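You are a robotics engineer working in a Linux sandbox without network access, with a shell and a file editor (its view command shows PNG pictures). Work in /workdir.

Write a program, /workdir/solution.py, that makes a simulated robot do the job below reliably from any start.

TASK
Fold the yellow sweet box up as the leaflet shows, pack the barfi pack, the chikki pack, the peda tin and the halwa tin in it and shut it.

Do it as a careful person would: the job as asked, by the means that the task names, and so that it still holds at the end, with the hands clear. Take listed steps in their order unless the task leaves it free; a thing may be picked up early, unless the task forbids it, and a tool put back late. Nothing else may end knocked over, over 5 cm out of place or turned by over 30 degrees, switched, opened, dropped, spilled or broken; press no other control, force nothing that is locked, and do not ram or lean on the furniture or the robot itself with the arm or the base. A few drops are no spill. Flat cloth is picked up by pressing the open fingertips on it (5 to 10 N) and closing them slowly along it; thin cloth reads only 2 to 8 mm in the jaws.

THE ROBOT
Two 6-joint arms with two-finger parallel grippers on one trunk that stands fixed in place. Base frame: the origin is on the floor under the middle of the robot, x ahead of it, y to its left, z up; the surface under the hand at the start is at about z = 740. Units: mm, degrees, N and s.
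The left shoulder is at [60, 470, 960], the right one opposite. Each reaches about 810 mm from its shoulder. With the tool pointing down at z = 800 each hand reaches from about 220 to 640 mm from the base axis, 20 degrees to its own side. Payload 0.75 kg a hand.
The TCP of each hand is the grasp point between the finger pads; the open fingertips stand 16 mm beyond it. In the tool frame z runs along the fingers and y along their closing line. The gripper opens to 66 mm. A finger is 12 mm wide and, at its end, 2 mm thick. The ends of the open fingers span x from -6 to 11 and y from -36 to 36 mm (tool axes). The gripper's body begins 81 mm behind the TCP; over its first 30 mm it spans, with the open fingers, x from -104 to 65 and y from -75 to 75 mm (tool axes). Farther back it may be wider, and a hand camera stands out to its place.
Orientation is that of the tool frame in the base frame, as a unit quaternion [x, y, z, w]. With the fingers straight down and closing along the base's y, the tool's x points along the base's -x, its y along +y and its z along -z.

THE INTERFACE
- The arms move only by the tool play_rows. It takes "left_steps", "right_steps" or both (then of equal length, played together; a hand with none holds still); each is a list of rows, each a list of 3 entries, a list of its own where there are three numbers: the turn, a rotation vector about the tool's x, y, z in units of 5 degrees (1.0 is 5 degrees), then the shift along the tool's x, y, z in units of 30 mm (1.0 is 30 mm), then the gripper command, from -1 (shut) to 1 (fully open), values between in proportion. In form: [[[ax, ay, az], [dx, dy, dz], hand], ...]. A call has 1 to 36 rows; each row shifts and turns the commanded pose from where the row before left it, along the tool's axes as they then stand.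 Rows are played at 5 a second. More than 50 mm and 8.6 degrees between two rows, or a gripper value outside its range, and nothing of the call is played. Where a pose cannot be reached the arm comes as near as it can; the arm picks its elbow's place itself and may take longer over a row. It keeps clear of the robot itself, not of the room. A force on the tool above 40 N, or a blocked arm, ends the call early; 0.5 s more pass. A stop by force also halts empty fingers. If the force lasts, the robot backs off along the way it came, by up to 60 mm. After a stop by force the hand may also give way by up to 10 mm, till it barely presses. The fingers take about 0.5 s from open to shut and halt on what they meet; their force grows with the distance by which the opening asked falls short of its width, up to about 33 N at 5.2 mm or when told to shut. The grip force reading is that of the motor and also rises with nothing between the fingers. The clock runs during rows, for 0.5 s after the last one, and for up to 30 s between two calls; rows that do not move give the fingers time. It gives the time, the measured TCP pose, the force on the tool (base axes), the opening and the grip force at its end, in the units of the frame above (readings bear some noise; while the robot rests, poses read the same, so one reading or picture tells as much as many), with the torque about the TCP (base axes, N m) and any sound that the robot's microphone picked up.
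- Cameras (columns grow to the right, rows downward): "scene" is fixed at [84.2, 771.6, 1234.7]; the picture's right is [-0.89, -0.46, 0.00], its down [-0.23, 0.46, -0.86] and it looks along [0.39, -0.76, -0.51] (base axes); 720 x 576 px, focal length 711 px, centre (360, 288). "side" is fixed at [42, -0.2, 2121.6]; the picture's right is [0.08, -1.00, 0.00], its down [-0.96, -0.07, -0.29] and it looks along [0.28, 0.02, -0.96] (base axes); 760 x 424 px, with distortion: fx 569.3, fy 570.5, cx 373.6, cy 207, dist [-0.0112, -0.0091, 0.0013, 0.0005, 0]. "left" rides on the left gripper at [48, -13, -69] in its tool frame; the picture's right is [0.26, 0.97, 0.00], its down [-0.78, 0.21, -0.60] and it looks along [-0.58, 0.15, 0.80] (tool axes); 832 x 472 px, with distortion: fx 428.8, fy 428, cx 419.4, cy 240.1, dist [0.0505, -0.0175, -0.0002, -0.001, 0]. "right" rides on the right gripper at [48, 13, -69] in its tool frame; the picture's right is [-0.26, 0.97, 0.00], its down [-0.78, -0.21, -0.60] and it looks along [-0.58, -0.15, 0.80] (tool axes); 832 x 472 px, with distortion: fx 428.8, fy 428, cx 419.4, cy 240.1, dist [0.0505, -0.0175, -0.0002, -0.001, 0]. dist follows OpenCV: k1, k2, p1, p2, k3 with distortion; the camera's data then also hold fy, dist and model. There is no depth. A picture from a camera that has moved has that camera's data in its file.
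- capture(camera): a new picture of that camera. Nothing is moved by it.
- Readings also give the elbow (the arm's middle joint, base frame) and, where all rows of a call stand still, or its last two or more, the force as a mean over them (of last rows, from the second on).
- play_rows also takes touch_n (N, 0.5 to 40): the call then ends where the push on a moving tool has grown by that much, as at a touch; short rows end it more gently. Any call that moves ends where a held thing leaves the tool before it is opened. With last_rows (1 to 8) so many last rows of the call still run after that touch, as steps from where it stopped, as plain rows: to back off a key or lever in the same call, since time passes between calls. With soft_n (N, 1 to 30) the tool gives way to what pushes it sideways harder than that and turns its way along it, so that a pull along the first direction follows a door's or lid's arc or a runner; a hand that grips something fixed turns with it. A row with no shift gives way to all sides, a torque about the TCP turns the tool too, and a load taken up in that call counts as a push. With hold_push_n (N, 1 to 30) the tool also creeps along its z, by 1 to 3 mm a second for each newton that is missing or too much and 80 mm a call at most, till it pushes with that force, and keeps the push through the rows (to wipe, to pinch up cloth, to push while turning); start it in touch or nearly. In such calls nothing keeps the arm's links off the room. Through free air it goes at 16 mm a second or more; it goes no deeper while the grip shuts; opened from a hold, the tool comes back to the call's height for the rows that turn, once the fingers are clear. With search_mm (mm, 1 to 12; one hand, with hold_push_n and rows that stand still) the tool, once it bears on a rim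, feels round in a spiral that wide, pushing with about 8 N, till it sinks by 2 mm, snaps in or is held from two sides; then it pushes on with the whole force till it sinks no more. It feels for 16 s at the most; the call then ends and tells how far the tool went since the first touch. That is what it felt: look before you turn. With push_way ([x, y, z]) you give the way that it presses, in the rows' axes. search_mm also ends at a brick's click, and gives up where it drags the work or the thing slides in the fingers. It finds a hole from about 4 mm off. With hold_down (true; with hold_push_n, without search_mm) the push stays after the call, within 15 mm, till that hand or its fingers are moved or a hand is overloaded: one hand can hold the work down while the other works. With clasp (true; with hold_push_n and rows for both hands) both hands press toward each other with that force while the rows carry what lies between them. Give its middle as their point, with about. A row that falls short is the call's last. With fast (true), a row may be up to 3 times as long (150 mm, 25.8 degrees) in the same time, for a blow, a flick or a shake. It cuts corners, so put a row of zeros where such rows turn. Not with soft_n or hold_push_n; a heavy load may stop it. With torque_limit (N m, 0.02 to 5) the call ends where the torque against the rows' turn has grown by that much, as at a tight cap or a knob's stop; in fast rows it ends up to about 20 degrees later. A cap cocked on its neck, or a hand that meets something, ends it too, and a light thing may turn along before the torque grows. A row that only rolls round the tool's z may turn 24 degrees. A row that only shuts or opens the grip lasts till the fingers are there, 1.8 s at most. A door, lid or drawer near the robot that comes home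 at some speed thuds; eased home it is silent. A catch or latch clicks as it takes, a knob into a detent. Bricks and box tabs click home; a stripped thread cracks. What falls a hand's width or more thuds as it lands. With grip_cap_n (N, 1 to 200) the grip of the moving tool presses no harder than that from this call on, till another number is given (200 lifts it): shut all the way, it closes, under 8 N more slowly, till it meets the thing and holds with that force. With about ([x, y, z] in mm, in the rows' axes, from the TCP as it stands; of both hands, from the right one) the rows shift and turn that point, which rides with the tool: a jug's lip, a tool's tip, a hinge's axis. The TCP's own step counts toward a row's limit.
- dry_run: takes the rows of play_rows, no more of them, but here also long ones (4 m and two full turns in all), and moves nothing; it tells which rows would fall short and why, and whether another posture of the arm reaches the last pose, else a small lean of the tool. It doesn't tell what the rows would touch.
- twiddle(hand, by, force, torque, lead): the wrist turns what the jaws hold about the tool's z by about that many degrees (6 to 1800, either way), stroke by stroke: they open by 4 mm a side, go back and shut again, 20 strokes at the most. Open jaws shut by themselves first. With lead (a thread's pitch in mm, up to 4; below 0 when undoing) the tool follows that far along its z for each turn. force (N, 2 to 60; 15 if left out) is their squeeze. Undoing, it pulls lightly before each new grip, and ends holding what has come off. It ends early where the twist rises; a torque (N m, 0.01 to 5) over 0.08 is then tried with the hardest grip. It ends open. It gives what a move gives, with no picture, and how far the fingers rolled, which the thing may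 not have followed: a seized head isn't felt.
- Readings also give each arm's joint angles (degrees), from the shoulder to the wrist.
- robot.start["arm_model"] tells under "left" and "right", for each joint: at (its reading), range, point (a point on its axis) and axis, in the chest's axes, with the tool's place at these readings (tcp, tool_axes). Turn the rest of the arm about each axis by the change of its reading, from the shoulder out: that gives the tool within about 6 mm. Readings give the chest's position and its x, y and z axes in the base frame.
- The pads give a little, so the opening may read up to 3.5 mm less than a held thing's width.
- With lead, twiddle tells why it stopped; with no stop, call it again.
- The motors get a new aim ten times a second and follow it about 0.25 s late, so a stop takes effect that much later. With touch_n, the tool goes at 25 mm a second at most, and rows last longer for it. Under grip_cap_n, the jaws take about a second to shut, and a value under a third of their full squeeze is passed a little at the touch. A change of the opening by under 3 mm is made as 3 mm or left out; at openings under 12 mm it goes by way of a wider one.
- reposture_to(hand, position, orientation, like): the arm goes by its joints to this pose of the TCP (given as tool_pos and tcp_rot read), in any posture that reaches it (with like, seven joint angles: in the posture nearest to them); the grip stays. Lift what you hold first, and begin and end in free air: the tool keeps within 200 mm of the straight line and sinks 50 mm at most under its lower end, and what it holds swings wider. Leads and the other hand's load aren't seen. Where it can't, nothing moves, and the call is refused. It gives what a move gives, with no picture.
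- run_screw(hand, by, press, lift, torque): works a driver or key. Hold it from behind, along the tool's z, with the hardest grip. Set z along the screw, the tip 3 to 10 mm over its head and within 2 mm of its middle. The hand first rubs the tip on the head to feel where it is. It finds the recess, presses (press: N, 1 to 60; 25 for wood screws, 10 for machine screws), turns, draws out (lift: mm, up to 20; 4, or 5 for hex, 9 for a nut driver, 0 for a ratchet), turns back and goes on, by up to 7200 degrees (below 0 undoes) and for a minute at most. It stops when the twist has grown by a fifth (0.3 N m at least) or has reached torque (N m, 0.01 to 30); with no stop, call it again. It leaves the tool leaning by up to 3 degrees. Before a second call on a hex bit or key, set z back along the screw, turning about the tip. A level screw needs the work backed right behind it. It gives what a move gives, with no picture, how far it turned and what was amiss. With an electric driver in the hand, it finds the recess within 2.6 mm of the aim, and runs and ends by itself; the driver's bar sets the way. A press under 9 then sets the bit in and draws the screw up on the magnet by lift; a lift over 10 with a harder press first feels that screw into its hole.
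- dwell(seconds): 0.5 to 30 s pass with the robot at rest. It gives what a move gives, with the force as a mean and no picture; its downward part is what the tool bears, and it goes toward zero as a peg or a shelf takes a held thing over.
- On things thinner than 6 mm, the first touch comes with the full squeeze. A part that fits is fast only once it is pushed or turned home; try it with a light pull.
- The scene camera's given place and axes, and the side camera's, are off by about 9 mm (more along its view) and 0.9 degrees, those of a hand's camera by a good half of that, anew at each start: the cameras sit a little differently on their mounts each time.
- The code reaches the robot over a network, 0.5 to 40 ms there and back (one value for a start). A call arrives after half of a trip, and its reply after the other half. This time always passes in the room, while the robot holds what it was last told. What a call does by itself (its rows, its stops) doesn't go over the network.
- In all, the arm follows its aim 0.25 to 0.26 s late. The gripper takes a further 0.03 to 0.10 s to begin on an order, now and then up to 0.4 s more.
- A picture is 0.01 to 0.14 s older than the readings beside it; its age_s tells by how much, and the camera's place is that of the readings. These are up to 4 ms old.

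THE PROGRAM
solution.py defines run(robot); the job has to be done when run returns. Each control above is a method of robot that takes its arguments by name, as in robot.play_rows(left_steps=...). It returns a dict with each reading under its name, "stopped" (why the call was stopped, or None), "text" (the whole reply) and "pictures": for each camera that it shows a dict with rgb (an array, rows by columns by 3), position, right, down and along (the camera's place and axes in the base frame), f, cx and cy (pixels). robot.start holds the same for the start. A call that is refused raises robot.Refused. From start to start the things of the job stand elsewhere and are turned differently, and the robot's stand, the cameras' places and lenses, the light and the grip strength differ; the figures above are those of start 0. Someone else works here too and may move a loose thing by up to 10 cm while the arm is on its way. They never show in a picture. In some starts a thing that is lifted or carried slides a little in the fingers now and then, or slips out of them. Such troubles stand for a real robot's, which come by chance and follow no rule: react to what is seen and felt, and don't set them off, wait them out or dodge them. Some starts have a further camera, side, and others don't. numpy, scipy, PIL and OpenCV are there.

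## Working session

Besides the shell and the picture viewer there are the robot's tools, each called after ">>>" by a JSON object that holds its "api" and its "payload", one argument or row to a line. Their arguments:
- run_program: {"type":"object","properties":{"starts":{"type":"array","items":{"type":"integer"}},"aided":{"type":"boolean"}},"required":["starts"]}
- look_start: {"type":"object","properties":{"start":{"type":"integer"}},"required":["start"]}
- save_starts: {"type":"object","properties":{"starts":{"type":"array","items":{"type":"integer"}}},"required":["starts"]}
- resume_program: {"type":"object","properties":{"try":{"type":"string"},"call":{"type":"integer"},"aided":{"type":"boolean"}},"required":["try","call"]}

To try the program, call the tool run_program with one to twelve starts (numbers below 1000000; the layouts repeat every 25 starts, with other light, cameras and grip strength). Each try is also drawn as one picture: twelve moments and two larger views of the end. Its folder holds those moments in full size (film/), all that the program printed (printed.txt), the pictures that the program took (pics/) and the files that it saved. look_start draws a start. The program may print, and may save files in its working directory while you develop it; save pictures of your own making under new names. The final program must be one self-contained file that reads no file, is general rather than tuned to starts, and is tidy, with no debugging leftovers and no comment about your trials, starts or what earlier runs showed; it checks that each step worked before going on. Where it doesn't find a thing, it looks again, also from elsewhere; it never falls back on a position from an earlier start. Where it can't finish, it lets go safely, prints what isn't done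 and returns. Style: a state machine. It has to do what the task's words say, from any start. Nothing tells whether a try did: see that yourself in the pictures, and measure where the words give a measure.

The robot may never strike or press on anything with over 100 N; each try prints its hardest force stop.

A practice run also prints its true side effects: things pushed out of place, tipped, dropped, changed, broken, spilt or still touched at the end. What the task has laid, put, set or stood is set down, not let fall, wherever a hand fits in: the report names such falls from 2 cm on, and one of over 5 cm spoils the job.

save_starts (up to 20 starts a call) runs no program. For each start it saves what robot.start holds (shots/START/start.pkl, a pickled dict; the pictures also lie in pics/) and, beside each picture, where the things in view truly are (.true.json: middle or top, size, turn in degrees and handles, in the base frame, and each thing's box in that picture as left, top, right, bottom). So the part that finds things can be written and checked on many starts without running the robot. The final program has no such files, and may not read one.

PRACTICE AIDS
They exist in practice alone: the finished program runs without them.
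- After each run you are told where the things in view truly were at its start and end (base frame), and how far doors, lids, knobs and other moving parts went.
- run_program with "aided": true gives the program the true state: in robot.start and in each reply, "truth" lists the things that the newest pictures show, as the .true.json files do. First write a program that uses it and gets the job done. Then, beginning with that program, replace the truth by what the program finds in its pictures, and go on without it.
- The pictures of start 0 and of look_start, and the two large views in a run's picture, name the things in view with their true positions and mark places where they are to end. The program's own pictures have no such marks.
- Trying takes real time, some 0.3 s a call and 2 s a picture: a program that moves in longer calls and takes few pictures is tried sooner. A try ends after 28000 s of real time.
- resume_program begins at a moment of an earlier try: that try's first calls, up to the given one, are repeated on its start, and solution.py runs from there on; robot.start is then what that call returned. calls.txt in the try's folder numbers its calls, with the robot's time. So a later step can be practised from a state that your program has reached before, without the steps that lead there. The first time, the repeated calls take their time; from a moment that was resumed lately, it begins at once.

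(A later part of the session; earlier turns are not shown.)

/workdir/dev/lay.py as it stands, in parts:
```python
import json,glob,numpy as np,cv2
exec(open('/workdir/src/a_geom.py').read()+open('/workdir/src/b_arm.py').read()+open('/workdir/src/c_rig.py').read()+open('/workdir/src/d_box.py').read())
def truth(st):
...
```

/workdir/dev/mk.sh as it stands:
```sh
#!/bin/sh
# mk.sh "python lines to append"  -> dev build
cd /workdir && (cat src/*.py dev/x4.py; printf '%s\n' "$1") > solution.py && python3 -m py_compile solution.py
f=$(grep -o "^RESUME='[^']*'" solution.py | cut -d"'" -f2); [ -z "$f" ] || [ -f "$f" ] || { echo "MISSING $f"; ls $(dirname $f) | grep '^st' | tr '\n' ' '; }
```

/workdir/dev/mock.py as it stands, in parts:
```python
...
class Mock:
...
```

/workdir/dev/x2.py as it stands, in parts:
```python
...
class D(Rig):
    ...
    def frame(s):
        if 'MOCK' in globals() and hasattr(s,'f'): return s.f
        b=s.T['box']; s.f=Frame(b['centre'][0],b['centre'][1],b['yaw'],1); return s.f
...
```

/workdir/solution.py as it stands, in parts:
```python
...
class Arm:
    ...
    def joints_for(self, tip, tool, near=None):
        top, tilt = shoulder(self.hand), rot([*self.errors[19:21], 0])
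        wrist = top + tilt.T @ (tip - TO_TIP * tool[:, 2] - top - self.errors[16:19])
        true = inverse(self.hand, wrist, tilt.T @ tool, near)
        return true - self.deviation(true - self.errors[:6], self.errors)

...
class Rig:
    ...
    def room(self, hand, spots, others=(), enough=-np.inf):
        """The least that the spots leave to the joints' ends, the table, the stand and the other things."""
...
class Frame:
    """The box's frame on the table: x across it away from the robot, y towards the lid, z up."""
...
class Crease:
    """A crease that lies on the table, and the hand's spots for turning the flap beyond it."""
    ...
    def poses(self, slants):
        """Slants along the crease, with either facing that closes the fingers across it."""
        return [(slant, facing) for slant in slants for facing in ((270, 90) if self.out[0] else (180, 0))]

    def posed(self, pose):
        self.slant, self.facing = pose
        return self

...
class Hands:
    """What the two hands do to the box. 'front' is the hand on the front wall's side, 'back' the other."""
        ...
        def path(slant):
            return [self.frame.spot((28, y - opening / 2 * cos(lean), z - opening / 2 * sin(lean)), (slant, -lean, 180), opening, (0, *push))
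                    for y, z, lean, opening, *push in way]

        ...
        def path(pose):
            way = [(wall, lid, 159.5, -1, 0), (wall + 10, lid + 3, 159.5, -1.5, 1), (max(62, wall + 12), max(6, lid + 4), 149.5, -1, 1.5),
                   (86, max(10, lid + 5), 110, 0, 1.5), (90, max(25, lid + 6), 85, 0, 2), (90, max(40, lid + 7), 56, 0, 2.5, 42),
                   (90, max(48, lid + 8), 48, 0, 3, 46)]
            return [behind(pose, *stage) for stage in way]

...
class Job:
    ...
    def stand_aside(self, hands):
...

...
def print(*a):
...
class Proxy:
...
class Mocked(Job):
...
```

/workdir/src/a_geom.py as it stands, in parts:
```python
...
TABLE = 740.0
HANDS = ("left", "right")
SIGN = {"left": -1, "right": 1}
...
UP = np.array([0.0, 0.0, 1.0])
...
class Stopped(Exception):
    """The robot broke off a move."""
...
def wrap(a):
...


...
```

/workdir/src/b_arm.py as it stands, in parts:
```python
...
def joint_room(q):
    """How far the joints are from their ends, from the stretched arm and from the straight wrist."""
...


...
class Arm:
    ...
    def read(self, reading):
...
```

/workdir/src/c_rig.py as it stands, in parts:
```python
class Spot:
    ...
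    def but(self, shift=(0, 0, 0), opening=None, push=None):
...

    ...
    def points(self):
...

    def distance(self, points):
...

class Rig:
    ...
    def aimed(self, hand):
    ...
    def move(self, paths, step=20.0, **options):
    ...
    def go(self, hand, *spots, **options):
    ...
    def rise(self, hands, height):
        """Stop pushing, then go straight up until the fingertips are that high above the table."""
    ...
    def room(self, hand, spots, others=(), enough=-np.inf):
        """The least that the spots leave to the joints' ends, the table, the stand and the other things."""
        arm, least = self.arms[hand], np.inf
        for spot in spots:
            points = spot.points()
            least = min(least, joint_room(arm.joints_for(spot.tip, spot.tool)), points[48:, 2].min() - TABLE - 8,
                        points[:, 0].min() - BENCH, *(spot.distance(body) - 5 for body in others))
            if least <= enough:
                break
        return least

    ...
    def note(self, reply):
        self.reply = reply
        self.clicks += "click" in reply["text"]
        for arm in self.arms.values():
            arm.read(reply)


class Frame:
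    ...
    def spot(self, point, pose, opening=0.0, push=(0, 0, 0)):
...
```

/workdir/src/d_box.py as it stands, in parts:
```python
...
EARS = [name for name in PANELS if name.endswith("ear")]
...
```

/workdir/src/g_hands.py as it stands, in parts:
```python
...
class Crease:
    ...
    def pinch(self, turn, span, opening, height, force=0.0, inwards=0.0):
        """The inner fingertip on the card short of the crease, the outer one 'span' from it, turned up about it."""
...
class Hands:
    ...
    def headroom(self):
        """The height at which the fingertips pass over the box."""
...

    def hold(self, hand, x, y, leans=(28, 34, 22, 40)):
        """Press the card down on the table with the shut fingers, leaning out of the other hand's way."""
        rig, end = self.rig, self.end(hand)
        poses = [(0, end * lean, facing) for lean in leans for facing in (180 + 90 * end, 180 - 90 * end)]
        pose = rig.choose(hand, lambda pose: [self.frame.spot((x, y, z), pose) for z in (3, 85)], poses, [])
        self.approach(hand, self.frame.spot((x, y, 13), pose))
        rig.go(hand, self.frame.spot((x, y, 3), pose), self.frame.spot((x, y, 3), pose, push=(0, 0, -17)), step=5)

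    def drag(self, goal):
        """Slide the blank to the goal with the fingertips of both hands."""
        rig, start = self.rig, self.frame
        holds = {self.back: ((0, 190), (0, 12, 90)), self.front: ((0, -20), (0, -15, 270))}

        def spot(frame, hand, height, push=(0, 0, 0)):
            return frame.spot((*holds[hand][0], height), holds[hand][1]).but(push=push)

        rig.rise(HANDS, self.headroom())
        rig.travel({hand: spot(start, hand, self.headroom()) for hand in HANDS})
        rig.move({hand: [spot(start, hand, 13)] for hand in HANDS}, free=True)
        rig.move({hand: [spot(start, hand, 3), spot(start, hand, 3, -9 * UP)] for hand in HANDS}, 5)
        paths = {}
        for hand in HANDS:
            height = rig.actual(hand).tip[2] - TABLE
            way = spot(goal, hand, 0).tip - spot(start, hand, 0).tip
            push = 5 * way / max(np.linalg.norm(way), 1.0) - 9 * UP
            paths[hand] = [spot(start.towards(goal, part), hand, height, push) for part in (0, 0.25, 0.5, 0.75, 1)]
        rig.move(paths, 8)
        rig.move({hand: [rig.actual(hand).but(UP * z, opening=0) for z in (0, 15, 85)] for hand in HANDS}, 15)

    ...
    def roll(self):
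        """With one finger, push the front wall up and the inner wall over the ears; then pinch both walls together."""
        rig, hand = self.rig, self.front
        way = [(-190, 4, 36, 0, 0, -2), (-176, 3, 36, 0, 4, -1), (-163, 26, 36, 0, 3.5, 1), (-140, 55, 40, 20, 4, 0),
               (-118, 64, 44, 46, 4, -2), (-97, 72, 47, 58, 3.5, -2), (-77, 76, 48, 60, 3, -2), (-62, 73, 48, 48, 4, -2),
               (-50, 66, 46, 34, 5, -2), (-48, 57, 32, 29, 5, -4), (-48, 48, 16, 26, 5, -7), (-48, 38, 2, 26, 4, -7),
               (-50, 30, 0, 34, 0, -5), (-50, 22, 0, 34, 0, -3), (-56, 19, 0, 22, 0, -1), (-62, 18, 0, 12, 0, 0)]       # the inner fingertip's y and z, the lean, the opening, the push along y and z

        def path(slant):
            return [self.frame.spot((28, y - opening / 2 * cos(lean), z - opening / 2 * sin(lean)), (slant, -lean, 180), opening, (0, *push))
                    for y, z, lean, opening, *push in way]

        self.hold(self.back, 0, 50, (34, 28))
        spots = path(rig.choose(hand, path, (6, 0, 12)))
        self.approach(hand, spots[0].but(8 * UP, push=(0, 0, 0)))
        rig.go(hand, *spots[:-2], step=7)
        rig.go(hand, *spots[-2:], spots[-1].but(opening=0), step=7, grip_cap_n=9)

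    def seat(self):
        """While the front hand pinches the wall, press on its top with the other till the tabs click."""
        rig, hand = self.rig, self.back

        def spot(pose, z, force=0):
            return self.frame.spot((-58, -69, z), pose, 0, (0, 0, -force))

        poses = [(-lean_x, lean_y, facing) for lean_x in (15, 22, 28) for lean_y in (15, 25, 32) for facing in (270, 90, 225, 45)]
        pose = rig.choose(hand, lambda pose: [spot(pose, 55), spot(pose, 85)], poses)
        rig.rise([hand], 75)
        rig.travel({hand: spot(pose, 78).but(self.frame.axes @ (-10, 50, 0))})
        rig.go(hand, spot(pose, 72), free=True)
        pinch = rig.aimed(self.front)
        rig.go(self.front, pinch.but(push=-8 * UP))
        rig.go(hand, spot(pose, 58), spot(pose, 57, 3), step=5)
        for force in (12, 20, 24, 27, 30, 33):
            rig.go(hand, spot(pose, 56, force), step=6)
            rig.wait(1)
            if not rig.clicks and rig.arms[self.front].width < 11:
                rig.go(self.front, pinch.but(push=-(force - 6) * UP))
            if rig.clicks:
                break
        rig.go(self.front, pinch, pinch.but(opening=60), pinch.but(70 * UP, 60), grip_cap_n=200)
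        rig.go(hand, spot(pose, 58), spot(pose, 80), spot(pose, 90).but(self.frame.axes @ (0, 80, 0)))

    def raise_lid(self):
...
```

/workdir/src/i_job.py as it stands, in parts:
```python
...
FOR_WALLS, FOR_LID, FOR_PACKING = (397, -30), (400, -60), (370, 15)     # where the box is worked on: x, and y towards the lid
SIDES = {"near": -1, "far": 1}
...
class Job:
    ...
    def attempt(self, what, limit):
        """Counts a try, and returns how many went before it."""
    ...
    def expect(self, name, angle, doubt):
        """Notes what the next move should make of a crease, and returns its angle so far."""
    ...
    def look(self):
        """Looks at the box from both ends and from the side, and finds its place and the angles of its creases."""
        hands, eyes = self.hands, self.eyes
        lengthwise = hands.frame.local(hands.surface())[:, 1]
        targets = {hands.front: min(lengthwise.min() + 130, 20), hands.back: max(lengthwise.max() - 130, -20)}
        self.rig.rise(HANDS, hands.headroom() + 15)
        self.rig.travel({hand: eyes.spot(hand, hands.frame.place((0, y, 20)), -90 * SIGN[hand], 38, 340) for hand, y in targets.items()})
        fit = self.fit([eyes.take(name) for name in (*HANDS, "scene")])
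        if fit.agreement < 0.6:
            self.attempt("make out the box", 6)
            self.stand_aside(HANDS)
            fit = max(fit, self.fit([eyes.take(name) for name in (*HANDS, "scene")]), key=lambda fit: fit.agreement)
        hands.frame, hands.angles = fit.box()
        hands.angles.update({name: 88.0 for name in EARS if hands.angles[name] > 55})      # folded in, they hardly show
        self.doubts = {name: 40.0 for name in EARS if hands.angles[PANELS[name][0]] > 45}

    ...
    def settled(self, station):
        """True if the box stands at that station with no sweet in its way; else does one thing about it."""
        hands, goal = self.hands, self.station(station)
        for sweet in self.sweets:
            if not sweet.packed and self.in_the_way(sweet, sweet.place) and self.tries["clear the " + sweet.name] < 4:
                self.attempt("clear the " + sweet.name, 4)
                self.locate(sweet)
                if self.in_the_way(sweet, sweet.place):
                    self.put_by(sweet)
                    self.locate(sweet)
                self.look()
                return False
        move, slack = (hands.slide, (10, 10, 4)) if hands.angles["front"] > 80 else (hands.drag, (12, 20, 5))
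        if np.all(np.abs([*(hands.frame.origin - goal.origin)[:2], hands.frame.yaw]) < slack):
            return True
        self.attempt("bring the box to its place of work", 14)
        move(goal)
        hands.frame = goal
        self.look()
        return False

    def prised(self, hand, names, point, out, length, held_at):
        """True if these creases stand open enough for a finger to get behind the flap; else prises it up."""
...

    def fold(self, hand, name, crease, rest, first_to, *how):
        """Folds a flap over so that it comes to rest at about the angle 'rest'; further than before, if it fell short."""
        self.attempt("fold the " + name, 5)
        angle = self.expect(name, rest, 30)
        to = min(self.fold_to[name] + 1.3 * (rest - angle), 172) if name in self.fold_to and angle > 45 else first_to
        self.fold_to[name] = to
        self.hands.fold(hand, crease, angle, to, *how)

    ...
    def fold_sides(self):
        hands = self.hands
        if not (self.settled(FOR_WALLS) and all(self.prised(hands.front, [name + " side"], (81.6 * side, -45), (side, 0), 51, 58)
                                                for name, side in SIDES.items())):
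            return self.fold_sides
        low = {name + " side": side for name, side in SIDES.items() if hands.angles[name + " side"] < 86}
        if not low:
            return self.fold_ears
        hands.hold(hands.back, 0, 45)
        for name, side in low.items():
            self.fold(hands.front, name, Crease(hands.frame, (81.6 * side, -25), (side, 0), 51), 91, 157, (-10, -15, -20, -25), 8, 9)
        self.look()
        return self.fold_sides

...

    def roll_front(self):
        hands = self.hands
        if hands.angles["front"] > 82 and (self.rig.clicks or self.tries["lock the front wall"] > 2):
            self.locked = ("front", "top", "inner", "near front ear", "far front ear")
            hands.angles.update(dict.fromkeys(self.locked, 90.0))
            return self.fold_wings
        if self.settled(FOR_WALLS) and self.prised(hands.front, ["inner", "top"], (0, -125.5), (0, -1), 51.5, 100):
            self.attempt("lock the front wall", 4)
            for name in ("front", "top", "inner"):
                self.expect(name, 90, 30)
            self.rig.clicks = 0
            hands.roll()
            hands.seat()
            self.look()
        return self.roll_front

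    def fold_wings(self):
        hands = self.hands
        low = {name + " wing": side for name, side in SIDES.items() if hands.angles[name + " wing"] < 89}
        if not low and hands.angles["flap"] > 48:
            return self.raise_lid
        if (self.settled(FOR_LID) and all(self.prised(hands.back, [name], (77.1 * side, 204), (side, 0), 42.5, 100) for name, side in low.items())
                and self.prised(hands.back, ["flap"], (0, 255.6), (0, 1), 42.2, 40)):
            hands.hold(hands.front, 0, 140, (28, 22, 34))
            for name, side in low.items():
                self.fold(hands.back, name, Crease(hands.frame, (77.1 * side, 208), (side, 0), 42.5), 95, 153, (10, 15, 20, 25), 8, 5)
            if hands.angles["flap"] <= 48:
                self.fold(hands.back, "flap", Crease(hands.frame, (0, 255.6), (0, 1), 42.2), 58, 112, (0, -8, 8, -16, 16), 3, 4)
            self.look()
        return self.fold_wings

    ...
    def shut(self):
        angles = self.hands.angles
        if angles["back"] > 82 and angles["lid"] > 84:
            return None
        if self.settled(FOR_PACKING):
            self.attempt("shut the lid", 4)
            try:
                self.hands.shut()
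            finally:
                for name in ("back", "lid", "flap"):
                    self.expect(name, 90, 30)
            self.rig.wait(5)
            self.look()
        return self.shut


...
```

```bash
cd /workdir; for r in 073_start1 073_start7 073_start13 073_start0; do echo $r; grep -A1 -E " play [a-z_.]*settled.drag " runs/$r/log.txt | grep -v '^--' | paste - - | sed 's/ play [a-z_.]*settled.drag//; s/w0 g[0-9]*//g' | awk '{k=NR%4} k==2||k==3' | cut -c1-130 | head -10; done
```

```text
073_start1
103 l F[-7  8 19]  r F[-5 -1 19] 	      l e[-1.   0.6  0.8] r e[ 0.1 -1.   0.8]
104 l F[ 7 -7 10]  r F[ 8 -2  9] 	      l e[-1.5 -5.   0.3] r e[3.8 8.1 0. ]
127 l F[ 2 -2 19]  r F[ 4  4 16] 	      l e[-0.8  0.2  1.3] r e[0.1 0.4 1.1]
128 l F[ 5 -6  7]  r F[8 0 7] 	      l e[-3.3 -2.1 -0.5] r e[1.7 4.1 0.2]
167 l F[-1  0 19]  r F[-4 -3 20] 	      l e[-0.6  0.1  0.8] r e[-2.   0.5  0.5]
168 l F[-6 11 19]  r F[10  6 10] 	      l e[ 4.9 -2.  -0.5] r e[0.1 6.1 0.3]
213 l F[ 1  0 21]  r F[ 0  0 19] 	      l e[-1.2 -1.2  0.2] r e[-1.9  1.2  0.9]
214 l F[-4  6 19]  r F[11  3  9] 	      l e[-1.8 -0.5  1. ] r e[ 1.5  6.2 -0.1]
223 l F[ 3 -1 19]  r F[ 2  1 17] 	      l e[-0.4 -0.3  0.8] r e[ 0.6 -0.3  0.9]
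224 l F[-5  4 20]  r F[10  4  8] 	      l e[-1.9 -0.4 -0.3] r e[ 1.5  5.4 -0.1]
073_start7
122 l F[ 2 -2 17]  r F[ 0  0 24] 	      l e[-1.4  0.2  1. ] r e[-0.5 -0.4  3.8]
123 l F[ 6 -8  8]  r F[ -3 -13  18] 	      l e[-3.9  0.6 -0.1] r e[ 13.8 -12.7   0.5]
132 l F[ 0  0 19]  r F[ 0  0 20] 	      l e[-0.3 -0.1  0.7] r e[ 1.2 -0.9  4.1]
133 l F[ 7 -9  9]  r F[ 7  1 12] 	      l e[-4.8 -0.9 -0.1] r e[ 2.5 -6.4 -0.3]
073_start13
107 l F[-3  2 20]  r F[ 4  2 24] 	      l e[-0.5 -0.7  1.7] r e[0.3 0.8 2.8]
108 l F[-5 12 18]  r F[10  7  9] 	      l e[ 7.7 -5.7 -0.4] r e[-1.4  3.1  0.9]
195 l F[ 3 -1 22]  r F[ 2  1 20] 	      l e[-1.3 -1.   1.2] r e[0.1 1.3 2.8]
196 l F[-2  7 19]  r F[11  6  7] 	      l e[-0.1 -0.5  0.7] r e[1.2 5.5 0.5]
275 l F[ 2 -4 17]  r F[-4 -2 30] 	      l e[ 0.5 -0.6  1.2] r e[-4.   1.4  2.7]
276 l F[  7 -10  10]  r F[ -8 -12  22] 	      l e[-1.  -1.8  0.5] r e[4.7 6.1 0.9]
348 l F[ 2 -3 19]  r F[-2 -2 28] 	      l e[-0.9 -0.1  1.2] r e[-0.7  1.3  3. ]
349 l F[  9 -11   9]  r F[-2 -7 18] 	      l e[-2.7 -2.4  0.1] r e[ 3.3  5.1 -0.1]
073_start0
82 l F[ 0  2 25]  r F[ 1  0 23] 	      l e[0.7 1.1 1.4] r e[-1.1 -1.1  1.6]
83 l F[ 3 -2 -1]  r F[-6 -8  3] 	      l e[-47.1  69.4   0.1] r e[20.6 49.   4.6]
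95 l F[ 2 -2  0] w10 g0 r F[-7 -8  3] 	      l e[-41.6  51.   -0.1] r e[16.5 38.4  4. ]
105 l F[ 1 -1  4]  r F[0 0 3] 	      l e[-1.4 -0.5 -0.3] r e[-1.2  1.3  1.9]
117 l F[ 1 -1  3]  r F[1 0 2] 	      l e[-0.9  0.1  0.5] r e[ 0.6 -1.5  2.1]
118 l F[ 1  0 24]  r F[-1 -1 21] 	      l e[-0.4 -0.2  1.8] r e[-0.1 -2.   1.9]
276 l F[ 2 -1  3]  r F[1 1 2] 	      l e[0.6 1.2 0.5] r e[-0.1  1.   1.3]
277 l F[ 1  0 22]  r F[ 5  6 18] 	      l e[0.1 0.8 1.9] r e[0.3 1.2 2.3]
```

```bash
cd /workdir; python3 - <<'E'
p='src/g_hands.py'; s=open(p).read()
s=s.replace("push = 5 * way / max(np.linalg.norm(way), 1.0) - 9 * UP","push = 8 * way / max(np.linalg.norm(way), 3.0) - 10 * UP").replace("spot(start, hand, 3, -9 * UP)","spot(start, hand, 3, -10 * UP)")
s=s.replace('''grip_cap_n=9)
''','''grip_cap_n=9)
        if not 5 < rig.arms[hand].width < 30:
            raise Stopped("the fingers do not hold the two walls")
''')
s=s.replace('''            if not rig.clicks and rig.arms[self.front].width < 11:''','''            if rig.clicks < 2 and rig.arms[self.front].width < 11:''').replace('''            if rig.clicks:
                break''','''            if rig.clicks > 1:
                break''')
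s=s.replace('''    def hold(self, hand, x, y''','''    def part(self):
        """Take the hands up over the box, and apart if they are close."""
        rig = self.rig
        rig.rise(HANDS, self.headroom() + 15)
        if rig.aimed("left").distance(rig.aimed("right").points()) < 40:
            rig.move({hand: [rig.aimed(hand).but((0, -70 * SIGN[hand], 0))] for hand in HANDS})

    def hold(self, hand, x, y''')
open(p,'w').write(s)
p='src/c_rig.py'; s=open(p).read()
s=s.replace('''self.clicks += "click" in reply["text"]''','''self.clicks += reply["text"].count("click")''')
open(p,'w').write(s)
p='src/i_job.py'; s=open(p).read()
s=s.replace("        self.rig.rise(HANDS, hands.headroom() + 15)\n","        hands.part()\n")
s=s.replace('''(hands.drag, (12, 20, 5))
        if np.all(np.abs([*(hands.frame.origin - goal.origin)[:2], hands.frame.yaw]) < slack):
            return True
        self.attempt("bring the box to its place of work", 14)''','''(hands.drag, (12, 20, 6))
        leniency = 1 + self.tries["bring the box to its place of work"] / 12
        if np.all(np.abs([*(hands.frame.origin - goal.origin)[:2], hands.frame.yaw]) < leniency * np.array(slack)):
            return True
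        self.attempt("bring the box to its place of work", 20)''')
s=s.replace('''        if not (self.settled(FOR_WALLS) and all(self.prised(hands.front, [name + " side"], (81.6 * side, -45), (side, 0), 51, 58)
                                                for name, side in SIDES.items())):
''','''        if not (self.settled(FOR_WALLS) and self.inner_wall_prised()
                and all(self.prised(hands.front, [name + " side"], (81.6 * side, -45), (side, 0), 51, 58) for name, side in SIDES.items())):
''')
s=s.replace('''    def fold(self, hand, name, crease''','''    def inner_wall_prised(self):
        return self.hands.angles["front"] > 12 or self.prised(self.hands.front, ["inner", "top"], (0, -125.5), (0, -1), 51.5, 100)

    def fold(self, hand, name, crease''')
old=s[s.index("    def roll_front"):s.index("    def fold_wings")]
new='''    def roll_front(self):
        hands = self.hands
        if hands.angles["front"] > 84 and (self.rig.clicks or self.tries["lock the front wall"] > 3):
            self.locked = ("front", "top", "inner", "near front ear", "far front ear")
            hands.angles.update(dict.fromkeys(self.locked, 90.0))
            return self.fold_wings
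        if min(hands.angles[name + " side"] for name in SIDES) < 75 or min(hands.angles[name] for name in EARS) < 55:
            return self.fold_sides
        if self.settled(FOR_WALLS) and self.inner_wall_prised():
            self.attempt("lock the front wall", 7)
            self.rig.clicks = 0
            try:
                hands.roll()
                hands.seat()
            finally:
                for name, sprung in (("front", 52), ("top", 25), ("inner", 80)):
                    self.expect(name, 90 if self.rig.clicks else sprung, 30)
            self.look()
        return self.roll_front

'''
s=s.replace(old,new)
open(p,'w').write(s)
E
cat dev/scan2.py | head -40; sh dev/mk.sh ""; timeout 500 python3 dev/scan2.py walls "[(397,-30,0),(397,-30,9),(397,-30,-9),(385,-50,8),(409,-10,-8),(385,-10,8),(409,-50,-8)]"
```

```text
"""scan2.py phase "[(x,y,yaw),..]": least margins per step"""
import sys,os,traceback; sys.path.insert(0,'/workdir/dev'); from mock import *
os.chdir('/tmp'); G={}; exec(open('/workdir/solution.py').read().split("\nRESUME=")[0],G); G['MOCK']=True
globals().update({k:v for k,v in G.items() if k not in('__name__','mock')})
W={}
def pl(s,steps,free=False,**o):
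    mg=d=xm=zm=1e9
    for i in range(max(len(p) for p in steps.values())):
        T={}
        for h,a in s.arms.items():
            q,op,_=steps[h][min(i,len(steps[h])-1)] if h in steps else (a.aim,a.opening,0)
            T[h]=Spot(*a.tip(q),op); mg=min(mg,joint_room(q))
        if i%2==0:
          for h,g in (HANDS,HANDS[::-1]):
            X=T[h].points(); d=min(d,T[g].distance(X)); xm=min(xm,X[:,0].min()-172); zm=min(zm,X[48:,2].min()-748)
    n=(['-']+[f.name for f in traceback.extract_stack() if f.name in('prise','hold','fold','brace','fold_ear','roll','seat','raise_lid','shut','look','slide','drag')])[-1]
    for k,v in (('j',mg),('h',d-5),('x',xm),('z',zm)): W[n+'.'+k]=min(W.get(n+'.'+k,1e9),v)
    G['_play'](s,steps,False,**o)
    for h in steps: s.arms[h].q=s.arms[h].aim.copy()
Rig.play=pl
ph=sys.argv[1]
for x,y,yaw in eval(sys.argv[2]):
    W.clear(); job=G['JOB']=Mocked(Proxy(Mock(4,G))); job.eyes.take=lambda *a:None; job.settled=lambda st:True
    job.hands=Hands(job.rig,Frame(x,y,yaw,1)); job.stand_aside(HANDS)
    A=job.hands.angles
    if ph!='walls': A.update({n:90. for n in CREASES if n.endswith(('side','ear')) or n in('front','top','inner')})
    if ph=='pack': A.update({'near wing':95,'far wing':95,'flap':60}); job.pack=job.shut
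    job.state,end={'walls':(job.fold_sides,'fold_wings'),'lid':(job.fold_wings,'raise_lid'),'pack':(job.raise_lid,None)}[ph]
    while job.state and job.state.__name__!=end: job.state=job.state()
    print(x,y,yaw,' '.join('%s%.0f'%(k,v) for k,v in W.items() if v<3))
114 stopped: the fingers do not hold the two wallsTraceback (most recent call last):
  File "/workdir/dev/scan2.py", line 29, in <module>
    while job.state and job.state.__name__!=end: job.state=job.state()
                                                           ~~~~~~~~~^^
  File "<string>", line 1593, in roll_front
  File "<string>", line 1087, in roll
Stopped: the fingers do not hold the two walls
```

```bash
cd /workdir; python3 - <<'E'
p='dev/x4.py'; s=open(p).read()
s=s.replace("for h in steps: s.arms[h].q=s.arms[h].aim.copy()","for h in steps: s.arms[h].q=s.arms[h].aim.copy(); s.arms[h].width=max(9,s.arms[h].opening)\n            s.clicks=2")
open(p,'w').write(s)
p='dev/scan2.py'; s=open(p).read()
s=s.replace("for h in steps: s.arms[h].q=s.arms[h].aim.copy()","for h in steps: s.arms[h].q=s.arms[h].aim.copy(); s.arms[h].width=max(9,s.arms[h].opening)\n    s.clicks=2")
open(p,'w').write(s)
E
sh dev/mk.sh ""; timeout 550 python3 dev/scan2.py walls "[(397,-30,0),(397,-30,9),(397,-30,-9),(385,-50,8),(409,-10,-8),(385,-10,8),(409,-50,-8)]"
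```

```text
397 -30 0 seat.h-19
397 -30 9 prise.j-28 fold.j-5 fold_ear.h2 seat.h-18
397 -30 -9 brace.j-5 fold_ear.j-5 seat.h-19
385 -50 8 prise.j-121 look.j-127 fold_ear.h2 fold_ear.x2 seat.h-19
409 -10 -8 brace.j-1 fold_ear.j-1 seat.h-19
385 -10 8 prise.j-5 fold.j-4 fold_ear.h2 seat.h-18
409 -50 -8 brace.j-8 fold_ear.j-8 seat.h-19
```

```bash
cd /workdir; python3 - <<'E'
p='src/g_hands.py'; s=open(p).read()
s=s.replace('''        rig.go(self.front, pinch, pinch.but(opening=60), pinch.but(70 * UP, 60), grip_cap_n=200)
        rig.go(hand, spot(pose, 58), spot(pose, 80), spot(pose, 90).but(self.frame.axes @ (0, 80, 0)))
''','''        rig.move({hand: [spot(pose, 58), spot(pose, 80), spot(pose, 90).but(self.frame.axes @ (0, 80, 0))], self.front: [pinch]})
        rig.go(self.front, pinch.but(opening=60), pinch.but(70 * UP, 60), grip_cap_n=200)
''')
open(p,'w').write(s)
p='dev/scan2.py'; s=open(p).read()
s=s.replace("    for k,v in (('j',mg)","    if n=='prise': n+=str(len([k for k in G['JOB'].tries if k.startswith('prise')]))+traceback.extract_stack()[-2].name[:2]\n    for k,v in (('j',mg)")
open(p,'w').write(s)
E
sh dev/mk.sh ""; timeout 550 python3 dev/scan2.py walls "[(397,-30,0),(397,-30,6),(397,-30,-6),(385,-50,6),(385,-50,0),(409,-50,6),(385,-10,6),(409,-50,-6),(385,-50,-6),(409,-10,-6)]"
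```

```text
397 -30 0 
397 -30 6 fold.j3
397 -30 -6 
385 -50 6 look.j-125 prise3mo.j-119 prise3pr.j-45 fold_ear.h2
385 -50 0 seat.h1
409 -50 6 prise3mo.j2 prise3pr.j1
385 -10 6 prise3mo.j-2 prise3pr.j-3 fold.j1 seat.h1
409 -50 -6 brace.j-8 fold_ear.j-8
385 -50 -6 brace.j2 fold_ear.j2
409 -10 -6 fold.h-6
```

```bash
cd /workdir; cat > dev/e30.py <<'E'
import sys,os; sys.path.insert(0,'/workdir/dev'); from mock import *
os.chdir('/tmp'); G={}; exec(open('/workdir/solution.py').read().split("\nRESUME=")[0],G); G['MOCK']=True
globals().update({k:v for k,v in G.items() if k not in('__name__','mock','print')})
job=G['JOB']=Mocked(Proxy(Mock(4,G))); job.hands=H=Hands(job.rig,Frame(385,-50,6,1)); job.stand_aside(HANDS); rig=job.rig
H.hold('left',0,58,(40,34,28))
c=Crease(H.frame,(81.6,-45),(1,0),51); arm=rig.arms['right']
for pose in c.poses((0,-5,5,-10,10,-15,15,-20,20,-25)):
    S=[c.posed(pose).pinch(t,66,66,3) for t in (-6,8,20,32,45)]
    print(pose,round(rig.room('right',S,[rig.aimed('left').points()])),round(rig.room('right',S)),*[arm.joints_for(s.tip,s.tool)[3:].round() for s in S])
E
python3 dev/e30.py
```

```text
(0, 270) -19 -4 [  3.  85. -56.] [ -6.  60. -50.] [-18.  45. -38.] [-41.  34. -15.] [-74.  33.  19.]
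(0, 90) -4 -4 [  3.  85. 124.] [ -6.  60. 130.] [-18.  45. 142.] [-41.  34. 165.] [ -74.   33. -161.]
(-5, 270) -9 5 [  8.  78. -59.] [ -1.  54. -54.] [-14.  38. -42.] [-40.  27. -17.] [-83.  27.  27.]
(-5, 90) 5 5 [  8.  78. 121.] [ -1.  54. 126.] [-14.  38. 138.] [-40.  27. 163.] [ -83.   27. -153.]
(5, 270) -20 -10 [ -1.  90. -54.] [-10.  67. -47.] [-22.  51. -35.] [-41.  41. -14.] [-68.  39.  14.]
(5, 90) -10 -10 [ -1.  90. 126.] [-10.  67. 133.] [-22.  51. 145.] [-41.  41. 166.] [ -68.   39. -166.]
(-10, 270) 0 12 [ 12.  72. -62.] [  5.  49. -59.] [ -7.  32. -49.] [-38.  20. -20.] [-95.  21.  38.]
(-10, 90) 12 12 [ 12.  72. 118.] [  5.  49. 121.] [ -7.  32. 131.] [-38.  20. 160.] [ -95.   21. -142.]
(10, 270) -20 -10 [ -4.  93. -53.] [-13.  74. -45.] [-25.  58. -32.] [-42.  49. -14.] [-64.  46.  11.]
(10, 90) -10 -10 [ -4.  93. 127.] [-13.  74. 135.] [-25.  58. 148.] [-42.  49. 166.] [ -64.   46. -169.]
(-15, 270) 4 4 [ 17.  67. -66.] [ 12.  45. -66.] [  2.  27. -59.] [-32.  13. -27.] [-114.   17.   55.]
(-15, 90) 4 4 [ 17.  67. 114.] [ 12.  45. 114.] [  2.  27. 121.] [-32.  13. 153.] [-114.   17. -125.]
(15, 270) -20 -11 [ -8.  96. -52.] [-17.  82. -44.] [-27.  66. -31.] [-42.  56. -14.] [-61.  53.   7.]
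(15, 90) -11 -11 [ -8.  96. 128.] [-17.  82. 136.] [-27.  66. 149.] [-42.  56. 166.] [ -61.   53. -173.]
(-20, 270) -5 -5 [ 23.  62. -71.] [ 20.  41. -74.] [ 16.  23. -73.] [-11.   6. -49.] [-141.   15.   79.]
(-20, 90) -5 -5 [ 23.  62. 109.] [ 20.  41. 106.] [ 16.  23. 107.] [-11.   6. 131.] [-141.   15. -101.]
(20, 270) -25 -12 [-12.  99. -51.] [-20.  91. -44.] [-29.  73. -31.] [-42.  64. -15.] [-58.  60.   5.]
(20, 90) -12 -12 [-12.  99. 129.] [-20.  91. 136.] [-29.  73. 149.] [-42.  64. 165.] [ -58.   60. -175.]
(-25, 270) -8 -8 [ 29.  59. -76.] [ 29.  39. -83.] [ 32.  22. -90.] [  65.    5. -126.] [-169.   16.  105.]
(-25, 90) -8 -8 [ 29.  59. 104.] [29. 39. 97.] [32. 22. 90.] [65.  5. 54.] [-169.   16.  -75.]
```

```bash
cd /workdir; python3 - <<'E'
p='src/c_rig.py'; s=open(p).read()
s=s.replace('''        arm, least = self.arms[hand], np.inf
        for spot in spots:
            points = spot.points()
            least = min(least, joint_room(arm.joints_for(spot.tip, spot.tool)), points[48:, 2].min() - TABLE - 8,
''','''        arm, least, q = self.arms[hand], np.inf, np.zeros(6)
        for spot in spots:
            points, q = spot.points(), q + wrap(arm.joints_for(spot.tip, spot.tool) - q)
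            least = min(least, joint_room(q), points[48:, 2].min() - TABLE - 8,
''')
open(p,'w').write(s)
E
sh dev/mk.sh ""; timeout 550 python3 dev/scan2.py walls "[(397,-30,0),(385,-50,6),(385,-50,9),(409,-50,6),(385,-10,9),(409,-50,-6)]"; for s in 0 13; do python3 dev/mock.py $s 2>&1 | tail -8 | cut -c1-150; done
```

```text
397 -30 0 
385 -50 6 prise3mo.j3 prise3pr.j1 fold_ear.h2
385 -50 9 prise3mo.j-1 prise3pr.j-2 fold_ear.h1 fold_ear.x1
409 -50 6 prise3mo.j2 prise3pr.j1
385 -10 9 prise3mo.j-5 prise3pr.j-5 fold.j-8 fold_ear.h1 fold_ear.x1
409 -50 -6 brace.j-8 fold_ear.j-8
  !call 303 hands 585 table 53 margin 4 x 314 leaflet 10 put_by put_by draw_in
pick put_by peda tin [728. 275.] [641.6 300.2]
DONE 363 t=0 {'bring the box to its place of work': 3, 'pack the peda tin': 2}
pick put_by chikki pack [ 358. -345.] [ 400. -390.]
DONE 370 t=0 {'bring the box to its place of work': 3}
```

```bash
cd /workdir; python3 - <<'E'
p='src/i_job.py'; s=open(p).read()
s=s.replace('''        if angles["back"] > 82 and angles["lid"] > 84:
            return None
''','''        if angles["back"] > 82 and angles["lid"] > 84:
            self.stand_aside(HANDS)
            return None
''')
open(p,'w').write(s)
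E
sh dev/mk.sh ""
```

```text
(no output)
```

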